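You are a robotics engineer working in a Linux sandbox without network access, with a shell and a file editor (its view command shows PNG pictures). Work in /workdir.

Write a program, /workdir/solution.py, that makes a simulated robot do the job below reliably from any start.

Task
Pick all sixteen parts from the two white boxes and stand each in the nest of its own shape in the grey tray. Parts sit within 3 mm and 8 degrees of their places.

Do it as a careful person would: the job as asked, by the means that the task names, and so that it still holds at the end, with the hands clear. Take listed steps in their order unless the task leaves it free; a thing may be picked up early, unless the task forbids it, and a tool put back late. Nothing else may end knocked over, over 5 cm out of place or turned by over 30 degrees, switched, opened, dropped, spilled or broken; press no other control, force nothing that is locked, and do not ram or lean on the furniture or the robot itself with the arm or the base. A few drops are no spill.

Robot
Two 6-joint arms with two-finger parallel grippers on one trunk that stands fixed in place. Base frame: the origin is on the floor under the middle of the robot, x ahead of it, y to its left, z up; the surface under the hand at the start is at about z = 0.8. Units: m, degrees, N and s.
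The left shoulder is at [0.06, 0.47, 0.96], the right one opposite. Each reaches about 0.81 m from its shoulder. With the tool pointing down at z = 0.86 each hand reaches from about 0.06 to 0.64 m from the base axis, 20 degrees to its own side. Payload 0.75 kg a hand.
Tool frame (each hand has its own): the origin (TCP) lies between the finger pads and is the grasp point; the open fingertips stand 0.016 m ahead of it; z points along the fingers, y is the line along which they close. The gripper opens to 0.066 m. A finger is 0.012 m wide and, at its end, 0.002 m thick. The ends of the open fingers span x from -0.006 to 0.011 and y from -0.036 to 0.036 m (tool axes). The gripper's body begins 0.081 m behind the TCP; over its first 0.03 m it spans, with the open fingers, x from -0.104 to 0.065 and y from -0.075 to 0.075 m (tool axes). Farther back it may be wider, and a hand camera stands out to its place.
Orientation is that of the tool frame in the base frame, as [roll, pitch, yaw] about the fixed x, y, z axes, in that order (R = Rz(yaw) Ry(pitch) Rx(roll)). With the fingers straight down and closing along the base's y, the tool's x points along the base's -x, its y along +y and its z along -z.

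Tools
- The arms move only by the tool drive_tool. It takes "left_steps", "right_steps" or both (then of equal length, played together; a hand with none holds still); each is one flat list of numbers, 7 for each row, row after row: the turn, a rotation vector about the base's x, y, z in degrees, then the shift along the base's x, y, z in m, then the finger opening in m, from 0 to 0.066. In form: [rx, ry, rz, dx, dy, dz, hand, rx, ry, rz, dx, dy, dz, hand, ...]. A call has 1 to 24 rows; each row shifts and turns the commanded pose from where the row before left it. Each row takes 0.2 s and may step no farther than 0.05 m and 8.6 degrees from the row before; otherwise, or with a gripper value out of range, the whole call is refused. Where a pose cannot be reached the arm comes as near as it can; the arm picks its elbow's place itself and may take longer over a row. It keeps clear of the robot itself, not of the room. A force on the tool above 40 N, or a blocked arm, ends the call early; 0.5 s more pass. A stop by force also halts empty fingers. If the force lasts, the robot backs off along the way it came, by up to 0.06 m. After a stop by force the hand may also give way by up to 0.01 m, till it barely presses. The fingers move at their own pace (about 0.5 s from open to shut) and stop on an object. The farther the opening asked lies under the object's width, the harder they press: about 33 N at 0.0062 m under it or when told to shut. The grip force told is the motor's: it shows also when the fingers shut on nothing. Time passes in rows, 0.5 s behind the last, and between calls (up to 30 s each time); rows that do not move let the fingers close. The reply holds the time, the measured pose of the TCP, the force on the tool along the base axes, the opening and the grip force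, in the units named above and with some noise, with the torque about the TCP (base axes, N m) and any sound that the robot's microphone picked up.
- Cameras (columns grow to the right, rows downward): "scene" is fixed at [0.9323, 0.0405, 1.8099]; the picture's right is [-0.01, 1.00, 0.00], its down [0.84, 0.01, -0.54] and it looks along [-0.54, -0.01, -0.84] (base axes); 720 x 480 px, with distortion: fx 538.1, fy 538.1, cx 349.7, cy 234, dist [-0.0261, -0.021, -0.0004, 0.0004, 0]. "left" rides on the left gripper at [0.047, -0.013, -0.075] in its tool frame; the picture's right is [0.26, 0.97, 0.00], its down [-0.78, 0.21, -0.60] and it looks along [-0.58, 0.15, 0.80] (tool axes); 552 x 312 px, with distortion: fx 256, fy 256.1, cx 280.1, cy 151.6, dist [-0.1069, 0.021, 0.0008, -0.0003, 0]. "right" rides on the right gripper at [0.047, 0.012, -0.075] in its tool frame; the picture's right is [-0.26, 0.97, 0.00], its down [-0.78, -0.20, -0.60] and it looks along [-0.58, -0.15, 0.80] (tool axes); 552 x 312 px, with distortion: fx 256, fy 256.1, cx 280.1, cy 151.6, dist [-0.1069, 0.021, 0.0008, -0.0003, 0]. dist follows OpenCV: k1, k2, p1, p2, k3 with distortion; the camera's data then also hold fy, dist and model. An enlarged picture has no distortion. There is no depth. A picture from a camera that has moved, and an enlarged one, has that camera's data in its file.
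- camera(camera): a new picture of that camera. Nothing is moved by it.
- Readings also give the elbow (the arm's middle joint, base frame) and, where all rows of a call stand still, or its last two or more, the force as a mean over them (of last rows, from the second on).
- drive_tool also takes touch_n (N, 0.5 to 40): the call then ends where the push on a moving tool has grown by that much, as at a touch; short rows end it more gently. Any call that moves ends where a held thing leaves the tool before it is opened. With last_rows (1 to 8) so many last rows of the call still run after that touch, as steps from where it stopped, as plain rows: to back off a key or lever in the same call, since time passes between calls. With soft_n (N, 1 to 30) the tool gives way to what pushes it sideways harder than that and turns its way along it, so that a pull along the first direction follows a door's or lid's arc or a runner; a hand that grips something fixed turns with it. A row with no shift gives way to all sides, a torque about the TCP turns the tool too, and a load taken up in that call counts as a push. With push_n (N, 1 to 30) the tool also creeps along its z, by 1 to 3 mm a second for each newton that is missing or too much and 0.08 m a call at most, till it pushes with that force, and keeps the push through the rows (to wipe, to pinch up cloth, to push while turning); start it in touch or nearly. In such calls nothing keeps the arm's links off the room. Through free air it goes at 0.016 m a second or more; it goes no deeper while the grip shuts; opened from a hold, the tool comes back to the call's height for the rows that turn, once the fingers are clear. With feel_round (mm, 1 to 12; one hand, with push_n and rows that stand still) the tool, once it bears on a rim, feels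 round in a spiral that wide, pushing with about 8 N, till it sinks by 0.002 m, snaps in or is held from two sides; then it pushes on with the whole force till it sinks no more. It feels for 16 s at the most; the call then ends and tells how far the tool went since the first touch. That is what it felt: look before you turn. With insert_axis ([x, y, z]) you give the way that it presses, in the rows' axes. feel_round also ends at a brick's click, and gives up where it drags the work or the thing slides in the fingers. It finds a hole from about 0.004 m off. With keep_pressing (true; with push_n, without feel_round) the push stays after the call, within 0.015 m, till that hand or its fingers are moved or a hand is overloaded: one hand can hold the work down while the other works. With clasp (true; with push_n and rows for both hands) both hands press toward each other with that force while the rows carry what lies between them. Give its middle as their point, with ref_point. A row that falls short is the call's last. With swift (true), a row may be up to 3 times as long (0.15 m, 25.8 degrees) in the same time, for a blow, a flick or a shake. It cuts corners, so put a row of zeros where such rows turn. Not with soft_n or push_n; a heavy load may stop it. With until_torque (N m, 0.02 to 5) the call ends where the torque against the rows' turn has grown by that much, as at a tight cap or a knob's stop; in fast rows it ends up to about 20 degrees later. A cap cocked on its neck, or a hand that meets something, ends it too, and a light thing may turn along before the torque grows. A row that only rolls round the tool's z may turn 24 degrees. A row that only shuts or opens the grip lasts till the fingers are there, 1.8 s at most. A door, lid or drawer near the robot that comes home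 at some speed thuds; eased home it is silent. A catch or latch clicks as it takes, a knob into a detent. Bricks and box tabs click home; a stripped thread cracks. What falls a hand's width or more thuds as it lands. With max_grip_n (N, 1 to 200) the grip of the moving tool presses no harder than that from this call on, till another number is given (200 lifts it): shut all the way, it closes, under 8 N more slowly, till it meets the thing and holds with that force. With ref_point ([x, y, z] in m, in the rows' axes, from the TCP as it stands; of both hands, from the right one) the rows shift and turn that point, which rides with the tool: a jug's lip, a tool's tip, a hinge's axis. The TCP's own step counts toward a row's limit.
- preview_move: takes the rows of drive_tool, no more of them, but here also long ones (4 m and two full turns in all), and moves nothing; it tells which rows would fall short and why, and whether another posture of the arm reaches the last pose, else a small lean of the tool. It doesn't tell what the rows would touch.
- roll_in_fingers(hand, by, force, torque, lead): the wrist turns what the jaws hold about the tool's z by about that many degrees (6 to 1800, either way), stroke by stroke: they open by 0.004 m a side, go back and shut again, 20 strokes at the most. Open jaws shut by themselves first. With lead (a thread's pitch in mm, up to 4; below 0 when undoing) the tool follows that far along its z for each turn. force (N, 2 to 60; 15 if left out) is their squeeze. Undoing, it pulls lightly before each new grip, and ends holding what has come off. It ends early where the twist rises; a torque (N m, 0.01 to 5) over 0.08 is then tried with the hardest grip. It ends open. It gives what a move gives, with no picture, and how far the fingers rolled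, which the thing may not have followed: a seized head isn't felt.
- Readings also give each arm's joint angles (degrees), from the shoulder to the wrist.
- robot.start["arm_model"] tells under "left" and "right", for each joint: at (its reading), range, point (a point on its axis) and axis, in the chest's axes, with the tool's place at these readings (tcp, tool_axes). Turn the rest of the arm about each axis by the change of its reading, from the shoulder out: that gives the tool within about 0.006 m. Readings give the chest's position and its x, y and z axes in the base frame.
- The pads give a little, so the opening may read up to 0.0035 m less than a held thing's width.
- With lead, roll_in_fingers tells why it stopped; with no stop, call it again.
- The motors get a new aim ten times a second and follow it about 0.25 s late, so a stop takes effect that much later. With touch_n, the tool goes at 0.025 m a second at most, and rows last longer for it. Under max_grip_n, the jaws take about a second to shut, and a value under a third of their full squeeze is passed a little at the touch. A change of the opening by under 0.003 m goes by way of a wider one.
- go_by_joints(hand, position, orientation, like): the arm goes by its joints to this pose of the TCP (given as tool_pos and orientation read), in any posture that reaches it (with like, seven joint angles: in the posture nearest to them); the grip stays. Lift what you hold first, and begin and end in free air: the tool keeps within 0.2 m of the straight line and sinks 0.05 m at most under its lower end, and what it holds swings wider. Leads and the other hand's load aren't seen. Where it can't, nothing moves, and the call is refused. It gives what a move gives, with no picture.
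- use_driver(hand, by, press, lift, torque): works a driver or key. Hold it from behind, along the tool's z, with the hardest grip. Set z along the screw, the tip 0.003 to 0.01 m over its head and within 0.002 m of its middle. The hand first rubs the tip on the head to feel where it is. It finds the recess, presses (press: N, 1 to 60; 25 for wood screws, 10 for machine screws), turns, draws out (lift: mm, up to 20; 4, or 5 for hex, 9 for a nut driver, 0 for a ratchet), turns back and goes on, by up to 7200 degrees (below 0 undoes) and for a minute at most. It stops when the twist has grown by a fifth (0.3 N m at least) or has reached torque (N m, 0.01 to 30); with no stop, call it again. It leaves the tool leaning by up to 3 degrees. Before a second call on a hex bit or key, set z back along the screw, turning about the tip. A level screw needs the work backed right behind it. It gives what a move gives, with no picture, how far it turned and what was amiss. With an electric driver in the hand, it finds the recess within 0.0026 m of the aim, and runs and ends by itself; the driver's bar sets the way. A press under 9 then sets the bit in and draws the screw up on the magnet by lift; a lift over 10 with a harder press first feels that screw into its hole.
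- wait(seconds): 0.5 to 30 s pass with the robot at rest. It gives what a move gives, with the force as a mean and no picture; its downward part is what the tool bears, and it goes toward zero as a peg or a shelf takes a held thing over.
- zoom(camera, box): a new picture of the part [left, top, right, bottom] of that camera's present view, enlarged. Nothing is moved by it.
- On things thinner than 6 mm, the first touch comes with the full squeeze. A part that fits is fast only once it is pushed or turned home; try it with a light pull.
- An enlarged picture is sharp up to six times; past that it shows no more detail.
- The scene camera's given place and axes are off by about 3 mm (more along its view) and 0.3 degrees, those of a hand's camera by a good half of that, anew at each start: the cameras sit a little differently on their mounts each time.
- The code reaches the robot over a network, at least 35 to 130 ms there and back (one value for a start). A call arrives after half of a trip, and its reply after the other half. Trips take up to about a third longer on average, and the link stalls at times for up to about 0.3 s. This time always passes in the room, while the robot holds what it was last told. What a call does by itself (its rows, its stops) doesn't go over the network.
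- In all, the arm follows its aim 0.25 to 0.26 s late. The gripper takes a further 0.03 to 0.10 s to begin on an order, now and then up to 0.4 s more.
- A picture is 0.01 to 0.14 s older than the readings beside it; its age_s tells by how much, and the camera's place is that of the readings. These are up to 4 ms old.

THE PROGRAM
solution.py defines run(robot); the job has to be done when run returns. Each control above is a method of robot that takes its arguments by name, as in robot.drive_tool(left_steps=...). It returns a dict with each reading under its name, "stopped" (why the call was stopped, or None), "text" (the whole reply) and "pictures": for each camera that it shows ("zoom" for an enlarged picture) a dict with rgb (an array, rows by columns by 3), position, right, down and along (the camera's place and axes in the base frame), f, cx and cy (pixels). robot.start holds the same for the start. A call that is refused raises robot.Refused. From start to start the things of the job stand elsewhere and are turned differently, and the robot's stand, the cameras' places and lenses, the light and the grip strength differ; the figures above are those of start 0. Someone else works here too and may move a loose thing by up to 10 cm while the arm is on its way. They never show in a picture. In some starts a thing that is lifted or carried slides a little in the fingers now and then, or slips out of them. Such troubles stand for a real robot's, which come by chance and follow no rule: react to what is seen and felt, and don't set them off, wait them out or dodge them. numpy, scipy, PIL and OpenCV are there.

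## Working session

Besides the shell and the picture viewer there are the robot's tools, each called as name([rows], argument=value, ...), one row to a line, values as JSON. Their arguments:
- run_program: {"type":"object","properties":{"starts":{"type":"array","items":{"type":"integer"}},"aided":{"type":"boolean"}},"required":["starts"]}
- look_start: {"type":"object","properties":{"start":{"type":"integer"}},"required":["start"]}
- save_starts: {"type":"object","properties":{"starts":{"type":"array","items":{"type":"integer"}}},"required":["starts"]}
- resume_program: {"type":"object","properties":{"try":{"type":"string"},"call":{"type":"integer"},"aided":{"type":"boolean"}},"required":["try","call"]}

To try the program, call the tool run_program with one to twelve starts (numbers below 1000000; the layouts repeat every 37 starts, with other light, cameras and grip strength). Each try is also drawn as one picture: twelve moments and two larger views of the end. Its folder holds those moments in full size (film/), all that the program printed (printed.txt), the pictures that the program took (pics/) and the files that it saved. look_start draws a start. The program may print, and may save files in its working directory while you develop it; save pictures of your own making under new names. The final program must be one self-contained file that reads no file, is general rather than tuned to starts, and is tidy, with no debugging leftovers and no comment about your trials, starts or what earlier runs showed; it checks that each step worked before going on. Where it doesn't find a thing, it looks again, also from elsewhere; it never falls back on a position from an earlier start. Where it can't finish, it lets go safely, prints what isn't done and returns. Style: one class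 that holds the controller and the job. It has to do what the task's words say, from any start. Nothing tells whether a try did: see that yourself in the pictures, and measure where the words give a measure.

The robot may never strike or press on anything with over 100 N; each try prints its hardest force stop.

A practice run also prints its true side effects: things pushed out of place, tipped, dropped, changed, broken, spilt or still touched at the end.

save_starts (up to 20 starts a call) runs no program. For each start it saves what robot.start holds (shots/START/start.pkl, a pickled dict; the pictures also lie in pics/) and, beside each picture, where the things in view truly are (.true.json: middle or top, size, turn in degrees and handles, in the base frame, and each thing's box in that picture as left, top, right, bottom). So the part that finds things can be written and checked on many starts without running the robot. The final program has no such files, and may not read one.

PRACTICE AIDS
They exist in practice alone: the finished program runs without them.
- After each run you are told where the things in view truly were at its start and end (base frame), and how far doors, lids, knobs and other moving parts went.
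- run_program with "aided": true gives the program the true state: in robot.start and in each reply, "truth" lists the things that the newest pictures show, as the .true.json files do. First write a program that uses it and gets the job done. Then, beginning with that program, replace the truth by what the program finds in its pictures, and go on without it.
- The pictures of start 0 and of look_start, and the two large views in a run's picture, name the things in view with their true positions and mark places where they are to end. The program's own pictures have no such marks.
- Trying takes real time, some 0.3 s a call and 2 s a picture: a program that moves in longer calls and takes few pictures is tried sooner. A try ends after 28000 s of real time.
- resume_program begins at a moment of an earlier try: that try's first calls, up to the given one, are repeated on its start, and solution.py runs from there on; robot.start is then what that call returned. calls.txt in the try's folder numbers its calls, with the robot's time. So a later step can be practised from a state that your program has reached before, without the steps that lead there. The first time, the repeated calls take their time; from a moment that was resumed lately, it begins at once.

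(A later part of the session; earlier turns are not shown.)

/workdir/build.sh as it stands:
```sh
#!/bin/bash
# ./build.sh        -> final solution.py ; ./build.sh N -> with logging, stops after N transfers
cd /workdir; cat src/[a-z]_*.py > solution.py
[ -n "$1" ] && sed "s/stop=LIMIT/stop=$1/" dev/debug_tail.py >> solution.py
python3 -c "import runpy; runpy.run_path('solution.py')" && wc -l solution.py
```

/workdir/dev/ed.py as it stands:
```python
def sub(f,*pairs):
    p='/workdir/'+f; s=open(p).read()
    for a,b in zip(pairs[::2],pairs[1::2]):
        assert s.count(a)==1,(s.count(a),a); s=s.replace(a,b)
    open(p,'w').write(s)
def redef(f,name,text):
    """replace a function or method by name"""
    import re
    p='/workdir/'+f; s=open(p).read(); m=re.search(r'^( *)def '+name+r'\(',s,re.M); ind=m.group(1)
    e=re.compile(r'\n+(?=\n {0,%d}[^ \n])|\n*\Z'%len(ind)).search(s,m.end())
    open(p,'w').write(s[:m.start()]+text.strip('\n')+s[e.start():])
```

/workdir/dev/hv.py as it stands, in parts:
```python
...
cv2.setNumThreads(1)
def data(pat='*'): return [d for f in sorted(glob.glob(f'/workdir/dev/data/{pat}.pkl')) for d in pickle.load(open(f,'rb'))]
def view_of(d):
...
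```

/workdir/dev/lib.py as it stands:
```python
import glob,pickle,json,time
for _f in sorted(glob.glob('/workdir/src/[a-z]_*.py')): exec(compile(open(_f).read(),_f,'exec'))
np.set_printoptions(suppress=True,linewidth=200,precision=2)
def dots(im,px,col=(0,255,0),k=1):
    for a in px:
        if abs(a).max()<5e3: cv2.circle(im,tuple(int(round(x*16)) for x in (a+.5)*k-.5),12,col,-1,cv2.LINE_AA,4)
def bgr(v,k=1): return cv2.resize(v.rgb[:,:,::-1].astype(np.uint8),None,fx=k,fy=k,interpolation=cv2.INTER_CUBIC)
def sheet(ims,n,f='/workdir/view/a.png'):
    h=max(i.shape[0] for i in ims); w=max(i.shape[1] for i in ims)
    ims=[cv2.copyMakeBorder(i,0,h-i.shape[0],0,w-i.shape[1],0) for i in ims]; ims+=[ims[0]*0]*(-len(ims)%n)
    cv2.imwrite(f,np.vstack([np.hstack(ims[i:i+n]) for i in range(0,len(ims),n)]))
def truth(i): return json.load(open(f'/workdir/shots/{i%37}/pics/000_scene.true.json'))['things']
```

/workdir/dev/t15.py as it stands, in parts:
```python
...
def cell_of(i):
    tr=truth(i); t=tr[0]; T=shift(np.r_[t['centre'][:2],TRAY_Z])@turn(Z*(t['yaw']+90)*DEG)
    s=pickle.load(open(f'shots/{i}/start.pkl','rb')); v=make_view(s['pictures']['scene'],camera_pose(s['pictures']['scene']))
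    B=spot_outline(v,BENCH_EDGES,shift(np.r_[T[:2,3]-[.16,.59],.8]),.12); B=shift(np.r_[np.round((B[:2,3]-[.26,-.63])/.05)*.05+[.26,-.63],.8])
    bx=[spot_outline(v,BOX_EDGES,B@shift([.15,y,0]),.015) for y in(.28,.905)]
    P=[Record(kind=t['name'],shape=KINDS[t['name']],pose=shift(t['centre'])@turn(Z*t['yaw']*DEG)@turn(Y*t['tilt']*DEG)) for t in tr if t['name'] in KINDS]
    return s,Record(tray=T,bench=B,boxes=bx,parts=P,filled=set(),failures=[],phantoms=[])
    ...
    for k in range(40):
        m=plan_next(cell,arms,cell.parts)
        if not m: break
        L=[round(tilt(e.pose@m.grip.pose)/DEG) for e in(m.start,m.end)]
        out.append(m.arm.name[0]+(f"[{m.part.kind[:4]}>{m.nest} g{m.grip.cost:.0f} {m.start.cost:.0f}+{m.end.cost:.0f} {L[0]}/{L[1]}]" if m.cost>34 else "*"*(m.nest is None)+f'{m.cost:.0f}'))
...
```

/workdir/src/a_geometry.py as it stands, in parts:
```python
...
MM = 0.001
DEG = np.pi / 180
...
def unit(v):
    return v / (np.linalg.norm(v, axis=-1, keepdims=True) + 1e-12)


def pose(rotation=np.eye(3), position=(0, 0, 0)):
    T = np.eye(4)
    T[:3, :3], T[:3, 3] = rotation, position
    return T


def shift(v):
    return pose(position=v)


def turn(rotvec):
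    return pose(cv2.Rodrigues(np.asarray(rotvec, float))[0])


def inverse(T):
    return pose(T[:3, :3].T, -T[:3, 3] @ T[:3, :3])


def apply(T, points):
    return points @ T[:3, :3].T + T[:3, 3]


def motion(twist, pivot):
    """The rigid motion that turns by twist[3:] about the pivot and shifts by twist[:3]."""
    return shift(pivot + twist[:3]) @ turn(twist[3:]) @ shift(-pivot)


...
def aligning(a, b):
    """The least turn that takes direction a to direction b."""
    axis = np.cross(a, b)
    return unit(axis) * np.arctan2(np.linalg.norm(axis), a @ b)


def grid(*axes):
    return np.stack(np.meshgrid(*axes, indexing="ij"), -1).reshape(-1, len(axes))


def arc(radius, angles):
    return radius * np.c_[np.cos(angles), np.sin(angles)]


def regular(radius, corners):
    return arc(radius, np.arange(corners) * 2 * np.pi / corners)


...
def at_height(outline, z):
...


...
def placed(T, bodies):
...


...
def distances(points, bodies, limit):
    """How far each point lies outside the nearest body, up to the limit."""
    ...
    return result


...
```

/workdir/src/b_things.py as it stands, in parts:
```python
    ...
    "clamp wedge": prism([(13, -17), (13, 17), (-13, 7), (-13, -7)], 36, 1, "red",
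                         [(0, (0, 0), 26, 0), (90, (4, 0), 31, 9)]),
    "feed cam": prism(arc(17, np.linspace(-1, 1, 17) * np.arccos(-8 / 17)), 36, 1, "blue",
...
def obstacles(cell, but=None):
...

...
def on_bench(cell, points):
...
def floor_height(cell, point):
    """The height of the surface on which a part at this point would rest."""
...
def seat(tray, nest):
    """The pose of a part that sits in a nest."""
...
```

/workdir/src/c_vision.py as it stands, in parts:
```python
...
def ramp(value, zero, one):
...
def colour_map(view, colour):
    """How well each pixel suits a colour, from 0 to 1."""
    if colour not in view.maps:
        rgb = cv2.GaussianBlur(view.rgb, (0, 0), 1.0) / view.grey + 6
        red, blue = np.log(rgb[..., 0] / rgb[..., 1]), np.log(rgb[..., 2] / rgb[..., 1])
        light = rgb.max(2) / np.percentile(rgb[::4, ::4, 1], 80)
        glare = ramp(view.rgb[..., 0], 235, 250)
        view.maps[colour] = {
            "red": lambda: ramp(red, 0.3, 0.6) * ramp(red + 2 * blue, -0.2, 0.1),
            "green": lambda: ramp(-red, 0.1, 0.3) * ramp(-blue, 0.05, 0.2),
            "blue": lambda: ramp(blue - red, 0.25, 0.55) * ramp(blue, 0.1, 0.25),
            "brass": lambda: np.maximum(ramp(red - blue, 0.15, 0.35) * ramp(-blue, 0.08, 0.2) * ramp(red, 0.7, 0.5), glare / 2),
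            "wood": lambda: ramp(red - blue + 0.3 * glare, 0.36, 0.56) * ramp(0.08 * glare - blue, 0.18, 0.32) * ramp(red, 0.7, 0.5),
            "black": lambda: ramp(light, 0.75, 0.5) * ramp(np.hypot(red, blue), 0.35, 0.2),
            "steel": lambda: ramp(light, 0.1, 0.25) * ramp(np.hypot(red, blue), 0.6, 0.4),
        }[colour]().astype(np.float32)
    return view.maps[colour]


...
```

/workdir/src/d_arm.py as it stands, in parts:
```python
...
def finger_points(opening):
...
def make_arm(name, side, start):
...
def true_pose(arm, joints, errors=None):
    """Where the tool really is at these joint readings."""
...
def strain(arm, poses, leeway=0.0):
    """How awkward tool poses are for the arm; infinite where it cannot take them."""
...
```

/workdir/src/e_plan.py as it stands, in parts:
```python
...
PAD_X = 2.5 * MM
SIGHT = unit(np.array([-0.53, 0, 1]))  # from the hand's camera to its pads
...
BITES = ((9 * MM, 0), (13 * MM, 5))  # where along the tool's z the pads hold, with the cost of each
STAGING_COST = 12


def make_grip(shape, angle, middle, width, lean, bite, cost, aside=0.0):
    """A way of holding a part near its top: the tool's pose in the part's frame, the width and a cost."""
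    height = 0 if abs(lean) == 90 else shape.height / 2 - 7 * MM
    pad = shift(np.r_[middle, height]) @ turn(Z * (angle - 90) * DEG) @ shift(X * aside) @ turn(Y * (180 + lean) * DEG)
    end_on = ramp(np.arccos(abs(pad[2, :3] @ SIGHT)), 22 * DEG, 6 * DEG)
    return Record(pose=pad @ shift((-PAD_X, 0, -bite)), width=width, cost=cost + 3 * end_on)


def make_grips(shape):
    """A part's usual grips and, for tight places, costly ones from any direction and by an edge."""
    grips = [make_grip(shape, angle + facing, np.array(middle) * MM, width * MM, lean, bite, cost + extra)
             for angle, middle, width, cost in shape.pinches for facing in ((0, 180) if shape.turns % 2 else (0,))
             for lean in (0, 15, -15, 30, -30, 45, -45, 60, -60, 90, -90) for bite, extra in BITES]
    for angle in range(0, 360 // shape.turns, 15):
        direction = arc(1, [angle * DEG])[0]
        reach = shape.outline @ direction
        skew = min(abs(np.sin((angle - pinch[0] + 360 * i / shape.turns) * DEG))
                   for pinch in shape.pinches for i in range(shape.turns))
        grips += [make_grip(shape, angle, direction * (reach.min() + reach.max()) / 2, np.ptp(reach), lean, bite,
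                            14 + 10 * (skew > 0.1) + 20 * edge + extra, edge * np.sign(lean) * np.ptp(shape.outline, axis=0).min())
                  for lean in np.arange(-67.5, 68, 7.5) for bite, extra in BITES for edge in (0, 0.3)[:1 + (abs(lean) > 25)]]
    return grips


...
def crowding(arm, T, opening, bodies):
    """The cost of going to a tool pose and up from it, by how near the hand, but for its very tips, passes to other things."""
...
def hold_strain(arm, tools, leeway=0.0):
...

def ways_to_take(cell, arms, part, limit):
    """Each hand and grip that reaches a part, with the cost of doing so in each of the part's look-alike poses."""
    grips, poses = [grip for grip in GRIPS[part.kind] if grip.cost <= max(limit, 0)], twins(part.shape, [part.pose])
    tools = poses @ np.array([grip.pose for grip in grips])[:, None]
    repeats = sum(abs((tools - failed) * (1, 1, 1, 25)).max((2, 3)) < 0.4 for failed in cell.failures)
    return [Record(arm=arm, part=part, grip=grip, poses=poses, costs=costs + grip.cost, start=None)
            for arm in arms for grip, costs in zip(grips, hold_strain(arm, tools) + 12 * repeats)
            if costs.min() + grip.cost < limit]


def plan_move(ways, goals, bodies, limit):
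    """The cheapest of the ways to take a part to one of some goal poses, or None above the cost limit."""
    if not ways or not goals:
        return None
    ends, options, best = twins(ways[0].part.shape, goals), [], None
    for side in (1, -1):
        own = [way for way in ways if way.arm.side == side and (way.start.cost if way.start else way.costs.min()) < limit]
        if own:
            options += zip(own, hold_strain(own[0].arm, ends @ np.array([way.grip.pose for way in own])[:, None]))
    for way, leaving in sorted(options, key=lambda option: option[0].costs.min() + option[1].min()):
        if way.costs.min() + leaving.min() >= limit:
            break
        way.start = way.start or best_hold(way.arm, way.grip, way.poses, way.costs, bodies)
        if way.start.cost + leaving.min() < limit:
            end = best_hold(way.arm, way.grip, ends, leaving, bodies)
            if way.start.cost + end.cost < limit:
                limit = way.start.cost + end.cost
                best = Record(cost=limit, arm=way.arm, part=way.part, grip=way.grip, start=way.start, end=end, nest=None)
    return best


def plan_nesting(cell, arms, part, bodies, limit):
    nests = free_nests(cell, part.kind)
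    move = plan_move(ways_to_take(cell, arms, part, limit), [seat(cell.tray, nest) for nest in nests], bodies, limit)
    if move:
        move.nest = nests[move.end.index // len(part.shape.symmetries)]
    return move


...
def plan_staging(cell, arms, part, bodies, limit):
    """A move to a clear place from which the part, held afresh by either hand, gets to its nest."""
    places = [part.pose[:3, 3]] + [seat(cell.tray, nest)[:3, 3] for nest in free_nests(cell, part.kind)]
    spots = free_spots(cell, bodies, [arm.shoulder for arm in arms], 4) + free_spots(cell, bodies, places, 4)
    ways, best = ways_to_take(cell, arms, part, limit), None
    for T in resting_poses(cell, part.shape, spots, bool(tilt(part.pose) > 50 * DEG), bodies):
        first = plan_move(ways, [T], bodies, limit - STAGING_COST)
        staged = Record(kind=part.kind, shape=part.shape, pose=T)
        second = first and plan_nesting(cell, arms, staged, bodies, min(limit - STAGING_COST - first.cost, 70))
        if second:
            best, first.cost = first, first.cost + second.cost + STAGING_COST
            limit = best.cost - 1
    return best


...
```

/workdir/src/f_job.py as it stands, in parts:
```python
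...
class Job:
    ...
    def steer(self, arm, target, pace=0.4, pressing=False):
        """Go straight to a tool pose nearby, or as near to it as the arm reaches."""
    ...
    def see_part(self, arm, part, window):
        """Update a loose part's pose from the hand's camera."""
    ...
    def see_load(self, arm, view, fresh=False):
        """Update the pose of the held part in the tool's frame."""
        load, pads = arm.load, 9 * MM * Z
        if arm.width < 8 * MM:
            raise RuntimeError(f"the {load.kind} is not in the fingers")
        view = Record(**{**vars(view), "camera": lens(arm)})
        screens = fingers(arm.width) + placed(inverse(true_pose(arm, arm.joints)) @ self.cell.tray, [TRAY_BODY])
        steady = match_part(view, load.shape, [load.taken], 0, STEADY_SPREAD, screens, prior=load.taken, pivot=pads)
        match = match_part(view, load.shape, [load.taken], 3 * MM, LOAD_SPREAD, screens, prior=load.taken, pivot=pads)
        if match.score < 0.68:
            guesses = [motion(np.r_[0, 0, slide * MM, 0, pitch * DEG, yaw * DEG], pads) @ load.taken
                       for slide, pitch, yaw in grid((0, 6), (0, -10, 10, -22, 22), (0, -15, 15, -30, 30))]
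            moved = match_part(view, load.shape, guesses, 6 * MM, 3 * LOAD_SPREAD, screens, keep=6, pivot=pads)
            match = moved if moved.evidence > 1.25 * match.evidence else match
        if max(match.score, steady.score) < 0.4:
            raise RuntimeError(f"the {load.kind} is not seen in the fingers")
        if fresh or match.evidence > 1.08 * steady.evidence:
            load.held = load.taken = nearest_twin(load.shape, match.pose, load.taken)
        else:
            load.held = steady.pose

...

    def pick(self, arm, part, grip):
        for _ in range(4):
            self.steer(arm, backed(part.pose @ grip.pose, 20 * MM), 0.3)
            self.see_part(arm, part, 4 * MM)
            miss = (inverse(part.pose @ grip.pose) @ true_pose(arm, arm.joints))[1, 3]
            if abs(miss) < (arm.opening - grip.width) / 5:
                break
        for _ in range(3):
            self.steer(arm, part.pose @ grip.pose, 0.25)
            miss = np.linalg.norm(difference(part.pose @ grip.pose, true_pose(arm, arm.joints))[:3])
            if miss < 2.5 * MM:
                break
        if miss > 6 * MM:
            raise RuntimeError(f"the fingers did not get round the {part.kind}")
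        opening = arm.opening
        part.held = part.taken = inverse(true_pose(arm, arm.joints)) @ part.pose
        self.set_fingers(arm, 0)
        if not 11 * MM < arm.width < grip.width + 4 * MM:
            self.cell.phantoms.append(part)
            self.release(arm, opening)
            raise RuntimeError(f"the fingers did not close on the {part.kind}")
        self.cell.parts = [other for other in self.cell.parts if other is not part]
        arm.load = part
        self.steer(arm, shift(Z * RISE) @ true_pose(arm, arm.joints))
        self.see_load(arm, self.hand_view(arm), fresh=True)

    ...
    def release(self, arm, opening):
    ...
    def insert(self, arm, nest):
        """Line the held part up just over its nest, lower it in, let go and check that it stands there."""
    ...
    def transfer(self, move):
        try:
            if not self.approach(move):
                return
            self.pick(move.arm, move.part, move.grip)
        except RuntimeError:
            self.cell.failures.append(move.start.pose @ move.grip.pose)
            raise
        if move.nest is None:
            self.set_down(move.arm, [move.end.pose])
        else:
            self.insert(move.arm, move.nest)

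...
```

```bash
cd /workdir && sed -n '462,471p;489,506p;524,526p;544,570p' runs/015_start5/log.txt | cut -c1-150; echo; sed -n '560,590p' runs/015_start11/log.txt | cut -c1-150
```

```text
[447 700s c158]   seated 14 clamp wedge True 81 [-0.3 -0.2  0.7]
[447 700s c160] MOVE right square block [ 674.3 -386.9] nest None w 36 cost 80.75 30.48 lean [37, 68] q5 [125, -126]
[450 714s c160]   travel [-0.4  1.3  1.3  0.2 -0.6  0.2]
[451 714s c160]   part 80 [ 1.8  1.4  1.6  0.1 -0.9  0.1]
[452 716s c160]   steer [-0.1  0.8  0.3  0.1  0.1  0. ]
[453 716s c160]   part 85 [ 0.6 -0.3 -0.9 -0.3 -0.1 -0.2]
[454 718s c160]   steer [ 3.1  1.1  9.   0.5 -0.8 -0.3]
[455 719s c160]   steer [ 4.   1.2  8.9  0.4 -1.3 -0.2]
[456 720s c160]   steer [ 3.8  1.   8.7  0.7 -1.3 -0.4]
[456 720s c160] FAIL pick the fingers did not get round the square block 
[473 728s c209] MOVE right square block [ 674.3 -386.9] nest None w 36 cost 68.60 12.80 lean [37, 37] q5 [-53, -156]
[474 764s c209]   travel [ 0.4  0.4 -0.9 -0.5 -0.5  0.2]
[475 764s c209]   part 84 [ 2.6  1.3  1.   0.5 -1.1 -0.2]
[476 766s c209]   steer [-2.2 -0.1 -1.1  0.1 -0.2  0.2]
[477 766s c209]   part 86 [-0.4 -0.  -0.1  0.   0.2 -0.1]
[478 767s c209]   steer [-1.6 -0.7 -2.   0.  -0.2  0.1]
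[479 767s c209]   part 87 [ 0.1 -0.1 -0.1 -0.1 -0.   0.1]
[480 768s c209]   steer [-1.5  0.2 -1.3  0.1 -0.2 -0.1]
[481 768s c209]   part 86 [-0.1  0.1 -0.3  0.2  0.2 -0. ]
[482 770s c209]   steer [-0.5 -0.3  1.   0.1 -0.2  0. ]
[484 774s c209]   steer [-0.2 -1.5  1.3 -0.3 -0.1  0. ]
[485 774s c209]   load 37/50 [  0.4  -0.2   0.6  -0.8 -11.5 -17. ] w 24.90
[485 774s c209] FAIL set_down the square block cannot be put down there as it is held 
[489 778s c210]   travel [-0.4  1.8 -0.9 -0.2  0.3  0.1]
[490 778s c210]   load 47/51 [ -0.5  -2.1   7.7   0.4 -10.3  -0.9] w 24.90
[491 780s c210]   steer [-1.3  0.1 -0.7  0.4 -0.1 -0. ]
[492 781s c210]   PRESS [  63.1 -530.6   -5.2   47.1  -80.7   45.8] F [-6.6, -0.4, 9.7]
[494 786s c210]   steer [ 0.9 -0.6 -0.3 -0.1 -0.1 -0.3]
[510 789s c230] MOVE right square block [ 602.1 -575.3] nest 7 w 26 cost 16.72 10.70 lean [45, 45] q5 [-108, -81]
[511 814s c230]   travel [-0.8  2.1  0.3 -0.3  0.2  0.2]
[512 814s c230] FAIL see_part the square block is not where it was seen 0
[529 820s c249] MOVE right square block [ 538.3 -588.2] nest 7 w 26 cost 17.40 10.70 lean [45, 45] q5 [-119, -81]
[530 843s c249]   travel [-0.3 -0.9  0.1 -0.1  0.1  0.1]
[531 843s c249]   part 84 [ 2.5 -0.9  1.6  0.5 -0.1 -0.6]
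[532 845s c249]   steer [ 0.6 -1.3 -0.1 -0.2 -0.   0.1]
[533 845s c249]   part 89 [-0.  -0.1 -0.  -0.2 -0.2  0.4]
[534 847s c249]   steer [ 1.1  0.2 -0.3 -0.   0.1 -0.4]
[536 850s c249]   steer [ 1.  -0.4 -0.8  0.1  0.   0.2]
[537 850s c249]   load 87/88 [-0.  -0.6  0.4 -0.   0.4  0.5] w 24.90
[539 857s c249]   travel [1.3 2.7 1.1 0.3 0.4 0. ]
[540 857s c250]   load 81/84 [ 0.1  0.2  0.  -0.   0.1  0. ] w 24.90
[540 857s c250]   tray 42 0.89 [-0.5  1.1 -0.   0.1] miss [ 1.6  1.6 41.1  0.3  0.3 -0.1]
[541 859s c250]   steer [-0.6 -0.9 -0.2  0.1  0.2 -0.1]
[542 859s c250]   load 83/83 [ 0.  -0.   0.  -0.   0.1  0. ] w 24.90
[542 859s c250]   tray 49 0.89 [-0.1 -0.2  0.  -0. ] miss [-0.6 -0.6  3.7  0.1  0.1 -0.1]
[543 861s c250]   PRESS [ -0.5  -0.7 -10.1  -0.1  -0.   -0.1] F [0.4, -0.7, 1.2]
[544 861s c250]   load 78/81 [-0.2 -0.  -0.   0.  -0.2 -0. ] w 24.90
[544 861s c250]   tray 37 0.85 [ 0.2 -0.4  0.   0. ] miss [ -1.   -0.3 -10.2  -0.1   0.2  -0.1]
[545 862s c250]   PRESS [  0.    0.1 -12.7   0.1  -0.1  -0.1] F [-0.1, -0.4, 4.5]
[547 867s c250]   steer [ 0.7  0.7  1.2 -0.2 -0.3 -0.3]
[548 867s c250]   tray 60 0.90 [-0.   0.1  0.  -0. ] 
[548 867s c250]   seated 7 square block True 68 [ 1.3  0.2 -0.2]
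[548 867s c251] MOVE right guide pin [ 407.2 -521.7] nest 1 w 18 cost 9.74 18.88 lean [23, 60] q5 [-7, 133]
[550 875s c251]   travel [-0.5  1.  -2.2  0.2  0.   0.4]
[551 875s c251]   part 58 [ 1.4 10.6 -6.2  1.  -1.2 -6.6]
[551 875s c252] MOVE right guide pin [ 408.7 -511.1] nest 1 w 18 cost 18.23 18.84 lean [22, 60] q5 [-2, 133]
[552 878s c252]   travel [-0.4 -1.1 -1.7  0.2  0.2  0.3]
[553 878s c252] FAIL see_part the guide pin is not where it was seen 49

[514 777s c106]   part 95 [-0.1  0.1 -0.2  0.   0.  -0.1]
[515 778s c106]   steer [-0.6  0.5 -1.6  0.  -0.2  0. ]
[517 782s c106]   steer [ 0.1  0.1 -0.2  0.  -0.   0. ]
[518 782s c106]   load 94/96 [-0.1 -0.4 -0.4 -0.2 -0.1 -0.1] w 25.10
[519 786s c106]   travel [ 0.3 -0.3 -0.7  0.3  0.1 -0. ]
[520 786s c107]   load 93/93 [ 0.   0.   0.   0.  -0.1 -0. ] w 25.10
[521 788s c107]   steer [-0.1  0.1  0.   0.1 -0.  -0. ]
[522 790s c107]   PRESS [-172.3   35.   -22.5    0.    -0.2   63.5] F [-0.2, -0.7, 9.0]
[524 793s c107]   steer [ 0.9  0.4 -0.2  0.1 -0.3 -0.1]
[525 793s c107]   part 89 [ 0.   0.  -0.1  0.  -0.  -0.4]
[525 793s c112] MOVE right clamp wedge [445.6  71.2] nest 14 w 34 cost 35.90 28.90 lean [38, 37] q5 [50, -30]
[526 803s c112]   travel [-1.  -0.5  1.   0.1 -0.5 -0.3]
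[527 808s c112]   travel [ 0.7 -0.   2.1  0.4  0.2 -0. ]
[528 808s c112]   part 92 [ 0.7 -0.4 -0.1  0.  -0.  -0.1]
[529 810s c112]   steer [ 0.2  0.6  0.9  0.1 -0.1  0. ]
[530 810s c112]   part 92 [ 0.2  0.4  0.1  0.  -0.   0.6]
[531 812s c112]   steer [-0.   0.2  0.7  0.1 -0.2 -0.1]
[533 815s c112]   steer [-0.6 -0.6  0.6 -0.1  0.3  0.2]
[534 815s c112]   load 47/65 [ -1.6   4.1   2.1   2.7 -19.4  19.7] w 19.80
[534 815s c112] FAIL insert the clamp wedge cannot be put down there as it is held 
[538 820s c112]   travel [ 0.1 -1.  -1.7 -0.   0.  -0.1]
[539 820s c112]   load 63/71 [-1.1 -0.6  1.6  0.9  8.5  0.7] w 19.80
[540 822s c112]   steer [ 0.1  0.  -0.  -0.2 -0.3  0.2]
[541 824s c112]   PRESS [-176.8  -23.3  -19.3    0.2   -1.    93.6] F [-3.6, -3.0, 7.4]
[543 827s c113]   steer [ 0.6  0.1  0.9  0.1 -0.  -0. ]
[544 827s c113]   part 93 [ 0.5 -1.5 -0.1  0.  -0.  -6.1]
[545 832s c113]   travel [-0.5  0.4 -0.8 -0.2 -0.   0.4]
[547 832s c114]   seated 0 corner stop True 89 [-1.4 -0.2 -0.2]
[547 832s c114]   seated 1 guide pin True 82 [-1.5 -0.5  1.1]
[547 832s c114]   seated 2 hex spacer True 80 [-1.1 -0.   0.3]
[547 832s c114]   seated 3 pusher head True 93 [-0.6  0.1  0.1]
```

```bash
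cd /workdir && OMP_NUM_THREADS=1 timeout 550 python dev/replay.py 015_start5 215 451 453 475 477 483 484 485 487 488 489 490 512 553 >/dev/null
```

```text
(no output)
```

View /workdir/view/a.png

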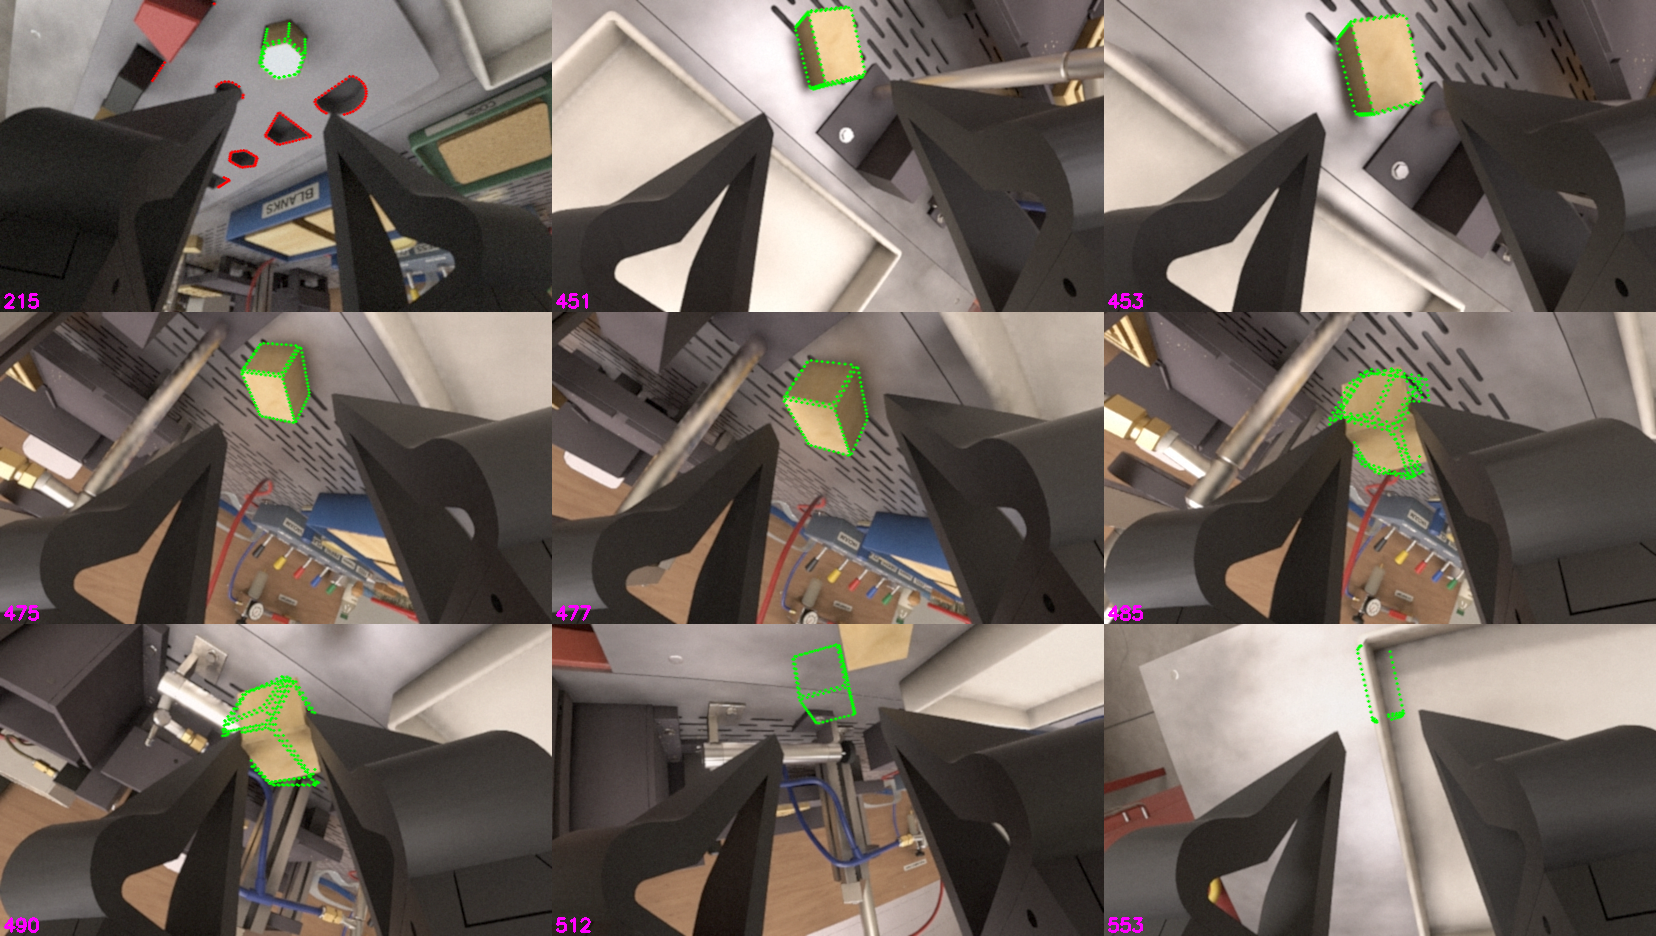

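```bash
cd /workdir && cat dev/ed.py && cp -r src dev/src_v2 && cat > /tmp/e1.py <<'EOF'
import sys; sys.path.insert(0,'/workdir/dev')
from ed import *
sub('b_things','''[(0, (0, 0), 26, 0), (90, (4, 0), 31, 9)]''','''[(0, (0, 0), 26, 0), (69, (7.3, 2.2), 31.7, 6), (111, (7.3, -2.2), 31.7, 6)]''')
redef('e_plan','make_grip','''def make_grip(shape, angle, middle, width, lean, bite, cost, firm=True):
    """A way of holding a part near its top: the tool's pose in the part's frame, the width and a cost."""
    height = 0 if abs(lean) == 90 else shape.height / 2 - 7 * MM
    pad = shift(np.r_[middle, height]) @ turn(Z * (angle - 90) * DEG) @ turn(Y * (180 + lean) * DEG)
    end_on = ramp(np.arccos(abs(pad[2, :3] @ SIGHT)), 22 * DEG, 6 * DEG)
    return Record(pose=pad @ shift((-PAD_X, 0, -bite)), width=width, cost=cost + 3 * end_on, firm=firm)
''')
redef('e_plan','make_grips','''def make_grips(shape):
    """A part's usual grips and, for tight places, costly ones from any direction. It may turn in those that are not firm."""
    grips = [make_grip(shape, angle + facing, np.array(middle) * MM, width * MM, lean, bite, cost + extra)
             for angle, middle, width, cost in shape.pinches for facing in ((0, 180) if shape.turns % 2 else (0,))
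             for lean in (0, 15, -15, 30, -30, 45, -45, 60, -60, 90, -90) for bite, extra in BITES]
    for angle in range(0, 360 // shape.turns, 15):
        reach = shape.outline @ arc(1, [angle * DEG])[0]
        first, second = (shape.outline[abs(reach - end) < 0.3 * MM].mean(0) for end in (reach.min(), reach.max()))
        firm = np.ptp(reach) > np.cos(8 * DEG) * np.linalg.norm(first - second)
        grips += [make_grip(shape, angle, (first + second) / 2, np.ptp(reach), lean, bite, (14 if firm else 28) + extra, firm)
                  for lean in np.arange(-67.5, 68, 7.5) for bite, extra in BITES]
    return grips
''')
sub('e_plan','''    move = plan_move(ways_to_take(cell, arms, part, limit), [seat(cell.tray, nest) for nest in nests], bodies, limit)
''','''    ways = [way for way in ways_to_take(cell, arms, part, limit) if way.grip.firm]
    move = plan_move(ways, [seat(cell.tray, nest) for nest in nests], bodies, limit)
''')
sub('f_job','''            guesses = [motion(np.r_[0, 0, slide * MM, 0, pitch * DEG, yaw * DEG], pads) @ load.taken
                       for slide, pitch, yaw in grid((0, 6), (0, -10, 10, -22, 22), (0, -15, 15, -30, 30))]''',
'''            guesses = [motion(np.r_[Z * slide * MM, Y * pitch * DEG], pads) @ load.taken @ turn(Z * spin * DEG)
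                       for slide, pitch, spin in grid((0, 6), (0, -10, 10, -22, 22), range(-45, 46, 15))]''')
EOF
python /tmp/e1.py && cat build.sh dev/lib.py | head -30
```

```text
def sub(f,*pairs):
    p='/workdir/'+f; s=open(p).read()
    for a,b in zip(pairs[::2],pairs[1::2]):
        assert s.count(a)==1,(s.count(a),a); s=s.replace(a,b)
    open(p,'w').write(s)
def redef(f,name,text):
    """replace a function or method by name"""
    import re
    p='/workdir/'+f; s=open(p).read(); m=re.search(r'^( *)def '+name+r'\(',s,re.M); ind=m.group(1)
    e=re.compile(r'\n+(?=\n {0,%d}[^ \n])|\n*\Z'%len(ind)).search(s,m.end())
    open(p,'w').write(s[:m.start()]+text.strip('\n')+s[e.start():])Traceback (most recent call last):
  File "/tmp/e1.py", line 3, in <module>
    sub('b_things','''[(0, (0, 0), 26, 0), (90, (4, 0), 31, 9)]''','''[(0, (0, 0), 26, 0), (69, (7.3, 2.2), 31.7, 6), (111, (7.3, -2.2), 31.7, 6)]''')
    ~~~^^^^^^^^^^^^^^^^^^^^^^^^^^^^^^^^^^^^^^^^^^^^^^^^^^^^^^^^^^^^^^^^^^^^^^^^^^^^^^^^^^^^^^^^^^^^^^^^^^^^^^^^^^^^^^^^^^^^^^^^^^^^^^^^^^^^^^^^^^^^^^^
  File "/workdir/dev/ed.py", line 2, in sub
    p='/workdir/'+f; s=open(p).read()
                       ~~~~^^^
FileNotFoundError: [Errno 2] No such file or directory: '/workdir/b_things'
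```

```bash
cd /workdir && sed -i "s#p='/workdir/'+f;#p='/workdir/'+(f if '/' in f else 'src/'+f+'.py');#" dev/ed.py && python /tmp/e1.py && cat > /tmp/e2.py <<'EOF'
import sys; sys.path.insert(0,'/workdir/dev')
from ed import *
redef('d_arm','lookout','''def leaning(arm, point, lean, sway, roll):
    """The attitude of a tool that leans outward and sideways at a point, by angles in degrees."""
    heading = turn(aligning(X, unit((point - arm.shoulder) * (1, 1, 0))))
    return heading @ turn(X * sway * DEG) @ turn(Y * (180 - lean) * DEG) @ turn(Z * roll * DEG)


def lookout(arm, point, lean, sway, roll):
    """A leaning tool's pose at a point, or as near to it as the arm comes."""
    outward, attitude = unit((point - arm.shoulder) * (1, 1, 0)), leaning(arm, point, lean, sway, roll)
    poses = np.array([shift(point - outward * back) @ attitude for back in np.arange(0, 0.4, 0.01)])
    return poses[np.isfinite(strain(arm, poses)).argmax()]
''')
sub('e_plan','STAGING_COST = 12\n','STAGING_COST, DRAG_COST = 12, 15\nHOOK_OPENING = 10 * MM\n',
'''    repeats = sum(abs((tools - failed) * (1, 1, 1, 25)).max((2, 3)) < 0.4 for failed in cell.failures)
''','',
'hold_strain(arm, tools) + 12 * repeats)','hold_strain(arm, tools) + setbacks(cell, tools))',
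'''def ways_to_take(''','''def setbacks(cell, tools):
    """The cost of going to tool poses like those that have failed."""
    return 12 * sum(abs((tools - failed) * (1, 1, 1, 25)).max((-2, -1)) < 0.4 for failed in cell.failures)


def moved_to(part, T):
    return Record(kind=part.kind, shape=part.shape, pose=T)


def ways_to_take(''',
'''        staged = Record(kind=part.kind, shape=part.shape, pose=T)
        second = first and plan_nesting(cell, arms, staged, bodies,''','''        second = first and plan_nesting(cell, arms, moved_to(part, T), bodies,''',
'end=end, nest=None)','end=end, nest=None, drag=None)')
redef('e_plan','plan_next','''def cost_to_take(cell, arms, part, bodies, limit):
    move = plan_move(ways_to_take(cell, arms, part, limit), [part.pose], bodies, 2 * limit)
    return min(move.start.cost, limit) if move else limit


def slide_length(cell, part, way, bodies):
    """How far, up to a limit, a part can slide along a way on the surface that bears it."""
    skin, floor = apply(shift(Z * 3 * MM) @ part.pose, part.shape.skin), floor_height(cell, part.pose[:3, 3])
    least = distances(skin, bodies, 5 * MM).min() - 1.5 * MM
    for length in np.arange(3, 52, 3) * MM:
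        ahead = part.pose[:3, 3] + way * (length + 12 * MM)
        if distances(skin + way * length, bodies, 5 * MM).min() < least or floor_height(cell, ahead) != floor or not on_bench(cell, ahead):
            break
    return length - 3 * MM


def hook(part, way, attitude):
    """The tool pose in which the fingertips just touch a part from behind, a little under its top."""
    top, bodies = apply(part.pose, part.shape.skin)[:, 2].max(), placed(part.pose, part.shape.bodies)
    T = shift(np.r_[part.pose[:2, 3], top - 9 * MM]) @ attitude @ shift((-PAD_X, 0, -16 * MM))
    while distances(apply(T, finger_points(HOOK_OPENING)), bodies, MM).min() < 0:
        T = shift(-way * MM) @ T
    return T


def plan_drag(cell, arms, part):
    """A stroke of the fingertips that slides a hemmed-in part to where it is much easier to grip, or None."""
    bodies, best = obstacles(cell, part), None
    limit = cost_to_take(cell, arms, part, bodies, 150) - DRAG_COST
    for way in at_height(regular(1, 16), 0):
        length = slide_length(cell, part, way, bodies)
        end = moved_to(part, shift(way * length) @ part.pose)
        end.cost = cost_to_take(cell, arms, end, bodies, limit) if length > 14 * MM else np.inf
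        for arm in arms if end.cost < limit else ():
            for angles in grid(range(0, 49, 12), (-30, -15, 0, 15, 30), range(-150, 151, 30)):
                T = hook(part, way, leaning(arm, part.pose[:3, 3], *angles))
                tools = np.array([shift(-way * 4 * MM) @ T, shift(way * length) @ T])
                cost = end.cost + hold_strain(arm, tools).max() + setbacks(cell, tools[0]) + 10 * abs(way @ T[:3, 1])
                if cost < limit:
                    cost += max(crowding(arm, tool, HOOK_OPENING, bodies) for tool in tools)
                if cost < limit:
                    limit, start = cost, Record(pose=part.pose, opening=HOOK_OPENING, cost=cost - end.cost)
                    best = Record(arm=arm, part=part, grip=Record(pose=inverse(part.pose) @ tools[0], width=0),
                                  start=start, end=end, nest=None, drag=way * length)
    return best


def plan_next(cell, arms, parts):
    """The easiest move of one of the parts: straight to a nest, by way of a clear place, or out of a tight one."""
    for limit in (14, 40, np.inf):
        best = None
        for plan in (plan_nesting, plan_staging):
            for part in parts:
                if plan is plan_nesting or limit > STAGING_COST + 2:
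                    best = plan(cell, arms, part, obstacles(cell, part), limit) or best
                    limit = best.cost if best else limit
        if best:
            return best.start.cost > 3 * DRAG_COST and plan_drag(cell, arms, best.part) or best
    return next(filter(None, (plan_drag(cell, arms, part) for part in parts)), None)
''')
sub('f_job','''    def pick(self, arm, part, grip):
        for _ in range(4):''','''    def reach(self, arm, part, grip):
        """Bring the open fingers to their place at a part."""
        for _ in range(4):''',
'''            if miss < 2.5 * MM:
                break
        if miss > 6 * MM:
            raise RuntimeError(f"the fingers did not get round the {part.kind}")
''','''            if not 2.5 * MM < miss < 8 * MM:
                break
        if miss > 6 * MM:
            raise RuntimeError(f"the fingers did not get round the {part.kind}")

    def drag(self, arm, part, way):
        self.steer(arm, shift(way + 4 * MM * unit(way)) @ true_pose(arm, arm.joints), 0.12)
        self.release(arm, arm.opening)
        part.pose = shift(way) @ part.pose
        self.see_part(arm, part, 10 * MM)

    def pick(self, arm, part, grip):
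''',
'''            self.pick(move.arm, move.part, move.grip)
''','''            self.reach(move.arm, move.part, move.grip)
            if move.drag is not None:
                self.drag(move.arm, move.part, move.drag)
                return
            self.pick(move.arm, move.part, move.grip)
''')
sub('c_vision','''ramp(red, 0.7, 0.5), glare / 2),''','''ramp(red, 0.7, 0.5),
                                        np.maximum(glare, ramp(light, 1.15, 1.4)) / 2),''')
sub('dev/t15.py','''        L=[round(''','''        if m.drag is not None: m.cost=99; out.append(f'DRAG{(m.drag/MM).round()}')
        L=[round(''')
EOF
python /tmp/e2.py && ./build.sh 45 && export OMP_NUM_THREADS=1 && (timeout 550 python dev/t15.py 23 5 21 20 > /tmp/a.txt 2>&1 & timeout 550 python dev/t15.py 3 11 12 28 16 35 > /tmp/b.txt 2>&1; wait); cat /tmp/a.txt /tmp/b.txt | cut -c1-420
```

```text
1743 solution.py
23 r0 r0 r1 l1 r2 l5 l8 l8 r8 l*13 r1 l*16 r3 l*16 r0 l*26 r5 r[clam>None g33 112+14 47/52] r13 LEFT feed cam 32s
Traceback (most recent call last):
  File "/workdir/dev/t15.py", line 19, in <module>
    out.append(m.arm.name[0]+(f"[{m.part.kind[:4]}>{m.nest} g{m.grip.cost:.0f} {m.start.cost:.0f}+{m.end.cost:.0f} {L[0]}/{L[1]}]" if m.cost>34 else "*"*(m.nest is None)+f'{m.cost:.0f}'))
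                                                              ^^^^^^^^^^^
AttributeError: 'types.SimpleNamespace' object has no attribute 'cost'
3 l0 r0 l0 r0 l1 l2 r3 l4 l7 r8 l18 r*24 l12 l*25 r13 r[feed>None g5 27+10 45/45] r5 r[feed>None g19 49+14 52/52] l5  16s
11 r1 l2 r3 r5 r10 l12 l12 l*16 r2 l*21 r7 l22 r25 l*27 r12 l[hex >None g5 8+0 0/0] r19 r[clam>14 g11 22+27 45/45] r[feed>None g0 12+1 15/15] l[feed>15 g19 27+9 38/38]  21s
12 l0 l0 l0 l0 l0 l0 r4 r5 l8 l10 r*12 l0 r*13 l0 r*17 l5 r*33 l0 r[squa>None g19 33+2 23/23] l0  3s
28 l0 l0 l0 r0 l0 l0 r0 r1 l2 l2 r6 r8 r12 r*13 l0 l*19 r4  2s
16 l0 r0 l0 r0 r1 l2 l3 l4 r4 l10 l*14 r2 r*16 l4 l*16 r4 r18 r[squa>None g0 0+0 0/0] r24  5s
35 r0 l0 r0 r2 r3 l4 l4 l8 l*12 r0 l*14 r0 l*14 r1 r15 l*22 r0 r*29 l16 r[hex >13 g11 38+5 30/30]  13s
```

```bash
cd /workdir && python - <<'EOF'
import sys; sys.path.insert(0,'/workdir/dev')
from ed import *
sub('dev/t15.py',"@turn(Y*t['tilt']*DEG))","@turn(Y*t['tilt']*DEG)@shift({'feed cam':(-.0045,0,0),'corner stop':(-.0025,-.0025,0)}.get(t['name'],(0,0,0))))","m.cost=99;","m.cost=99; m.grip.cost=0;")
EOF
export OMP_NUM_THREADS=1 && (timeout 550 python dev/t15.py 23 20 > /tmp/a.txt 2>&1 & timeout 550 python dev/t15.py 5 21 > /tmp/b.txt 2>&1; wait); cat /tmp/a.txt /tmp/b.txt | cut -c1-420
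cat > dev/t26.py <<'EOF'
from t15 import *
s,cell=cell_of(23); arms=[make_arm('left',1,s),make_arm('right',-1,s)]
p=max([p for p in cell.parts if p.kind=='feed cam'],key=lambda p:p.pose[0,3]); cell.parts=[p]; B=obstacles(cell,p)
print(apply(inverse(cell.bench),p.pose[:3,3])/MM,cost_to_take(cell,arms,p,B,150))
for way in at_height(regular(1,16),0):
    L=slide_length(cell,p,way,B)
    if L>.005: print(way,round(L/MM),cost_to_take(cell,arms,moved_to(p,shift(way*L)@p.pose),B,150))
m=plan_drag(cell,arms,p); print(m and (m.drag,m.start.cost,m.end.cost,(p.pose@m.grip.pose)[:3,1:3].T))
EOF
python dev/t26.py
```

```text
23 r0 r0 r1 l1 r2 l5 l8 l8 r8 l*13 r1 l*16 r3 l*16 r0 l*26 r5 r[clam>None g33 112+14 47/52] r13 DRAG[-27.   0.   0.] r[feed>None g0 47+32 46/46] r[feed>15 g19 47+13 30/30]  41s
20 l0 l0 r0 l1 r1 r2 l2 l3 r3 l4 r5 r*18 l5 r*24 l12 l*26 r13 DRAG[-36.  15.   0.] r[hex >None g0 3+6 24/24] r[hex >None g0 27+19 30/60] l14  42s
5 r0 l1 r1 r3 r5 l5 l5 r7 l7 l*16 r2 l*20 r5 l*33 r12 r[clam>14 g14 23+13 38/38] r[feed>None g0 0+0 0/0] l24 DRAG[-45.   0.   0.] r[squa>None g0 14+81 46/46] r[squa>7 g1 82+22 45/45]  26s
21 r1 l2 r2 r9 l12 r13 l18 l*18 r4 l19 l*24 r10 l*30 r2 r31 r[hex >13 g14 22+21 38/38] r[feed>None g0 5+0 0/0] l33 LEFT clamp wedge 28s
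[290.65 193.16  18.  ] 150
[1. 0. 0.] 48 150
[-1.  0.  0.] 27 32.35997774357894
[-0.92 -0.38  0.  ] 48 17.24148916640792
[-0.71 -0.71  0.  ] 48 9.989698767441888
[-0.38 -0.92  0.  ] 48 11.50576605885281
[-0. -1.  0.] 48 31.518226165363995
[ 0.38 -0.92  0.  ] 30 52.43274406882675
[ 0.71 -0.71  0.  ] 30 150
[ 0.92 -0.38  0.  ] 45 150
(array([-0.03,  0.  ,  0.  ]), np.float64(47.17201562183318), np.float64(32.35997774357894), array([[ 0.03,  0.87,  0.5 ],
       [ 0.6 ,  0.39, -0.7 ]]))
```

```bash
cd /workdir && python - <<'EOF'
import sys; sys.path.insert(0,'/workdir/dev')
from ed import *
sub('e_plan','''                  for lean in np.arange(-67.5, 68, 7.5) for bite, extra in BITES]
''','''                  for lean in np.arange(-67.5, 68, 7.5) for bite, extra in BITES]
        grips += [Record(pose=turn(Z * angle * DEG) @ turn(X * np.pi / 2) @ shift((-PAD_X, 0, -bite)), width=shape.height,
                         cost=8 + extra, firm=True) for bite, extra in BITES]
''','''costly ones from any direction. It may turn in those that are not firm."""''','''costly ones from any direction and by its two ends.

    The part may turn in a grip that is not firm.
    """''')
EOF
./build.sh 45; export OMP_NUM_THREADS=1 && (timeout 550 python dev/t15.py 23 5 > /tmp/a.txt 2>&1 & timeout 550 python dev/t23.py "21 nest 14, 21 clamp, 11 nest 14" > /tmp/b.txt 2>&1; wait); cat /tmp/a.txt /tmp/b.txt | cut -c1-420
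```

```text
1748 solution.py
23 r0 r0 r1 l1 r2 l5 l8 l8 r8 l*13 r1 l*16 r3 l*16 r0 l*26 r5 r[clam>None g33 112+14 47/52] r13 DRAG[-27.   0.   0.] r[feed>None g0 47+32 46/46] r[feed>15 g19 47+13 30/30]  35s
5 r0 l1 r1 r3 r5 l5 l5 r7 l7 l*16 r2 l*20 r5 l*33 r12 r[clam>14 g14 23+13 38/38] r[feed>None g0 0+0 0/0] l24 r[squa>None g13 25+4 30/30] r33  14s
clamp wedge bench [222. 637.  24.] axis [0. 0. 1.] reach [0.736, 0.744]
 l crowd 2 strain 12 g19 w35 z[ 0.51 -0.61 -0.61] y0.00 q[ 35  60  46  29  23 -36] body 0 d8.4 at [ 8 20 12]
 l crowd 7 strain 12 g14 w35 z[ 0.51 -0.61 -0.61] y0.00 q[ 35  61  45  28  24 -35] body 0 d6.0 at [ 8 20 12]
 l crowd 0 strain 11 g33 w35 z[ 0.58 -0.41 -0.71] y0.00 q[39 64 35 -5 35  8] body 0 d8.9 at [ 8 20 12]
 l crowd 7 strain 12 g14 w35 z[ 0.51 -0.61 -0.61] y0.00 q[ 35  61  45  28  24 -35] body 0 d6.0 at [ 8 20 12]
clamp wedge bench [276. 142.  18.] axis [0. 0. 1.] reach [1.144, 0.626]
 r crowd 4 strain 4 g6 w32 z[ 0.35  0.35 -0.87] y0.00 q[ -9  50  58  29  56 -67] body 34 d6.7 at [-4 23  8]
 r crowd 5 strain 4 g6 w32 z[ 0.5   0.03 -0.87] y0.00 q[-3 42 72  5 34 -9] body 34 d6.3 at [11 25  3]
 r crowd 0 strain 4 g11 w32 z[ 0.35  0.35 -0.87] y0.00 q[ -9  49  58  29  56 -67] body 34 d9.1 at [-2 21 13]
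 r crowd 999 strain 2 g6 w32 z[ 0.26  0.01 -0.97] y0.00 q[-2 53 48  1 63 -6] body 14 d-11.8 at [-115   26  -96]
clamp wedge bench [202. 657.  24.] axis [0. 0. 1.] reach [0.74, 0.71]
 r crowd 0 strain 10 g11 w32 z[ 0.29  0.65 -0.71] y0.00 q[ 33  61  41  34  42 -51] body 0 d8.9 at [ 8 18 12]
 r crowd 6 strain 10 g6 w32 z[ 0.29  0.65 -0.71] y0.00 q[ 33  62  39  34  43 -50] body 0 d6.1 at [ 8 18 12]
 r crowd 0 strain 7 g19 w35 z[ 0.45  0.41 -0.79] y0.00 q[38 57 44  3 40 -5] body 0 d9.5 at [ 8 23 13]
 r crowd 6 strain 10 g6 w32 z[ 0.29  0.65 -0.71] y0.00 q[ 33  62  39  34  43 -50] body 0 d6.1 at [ 8 18 12]
```

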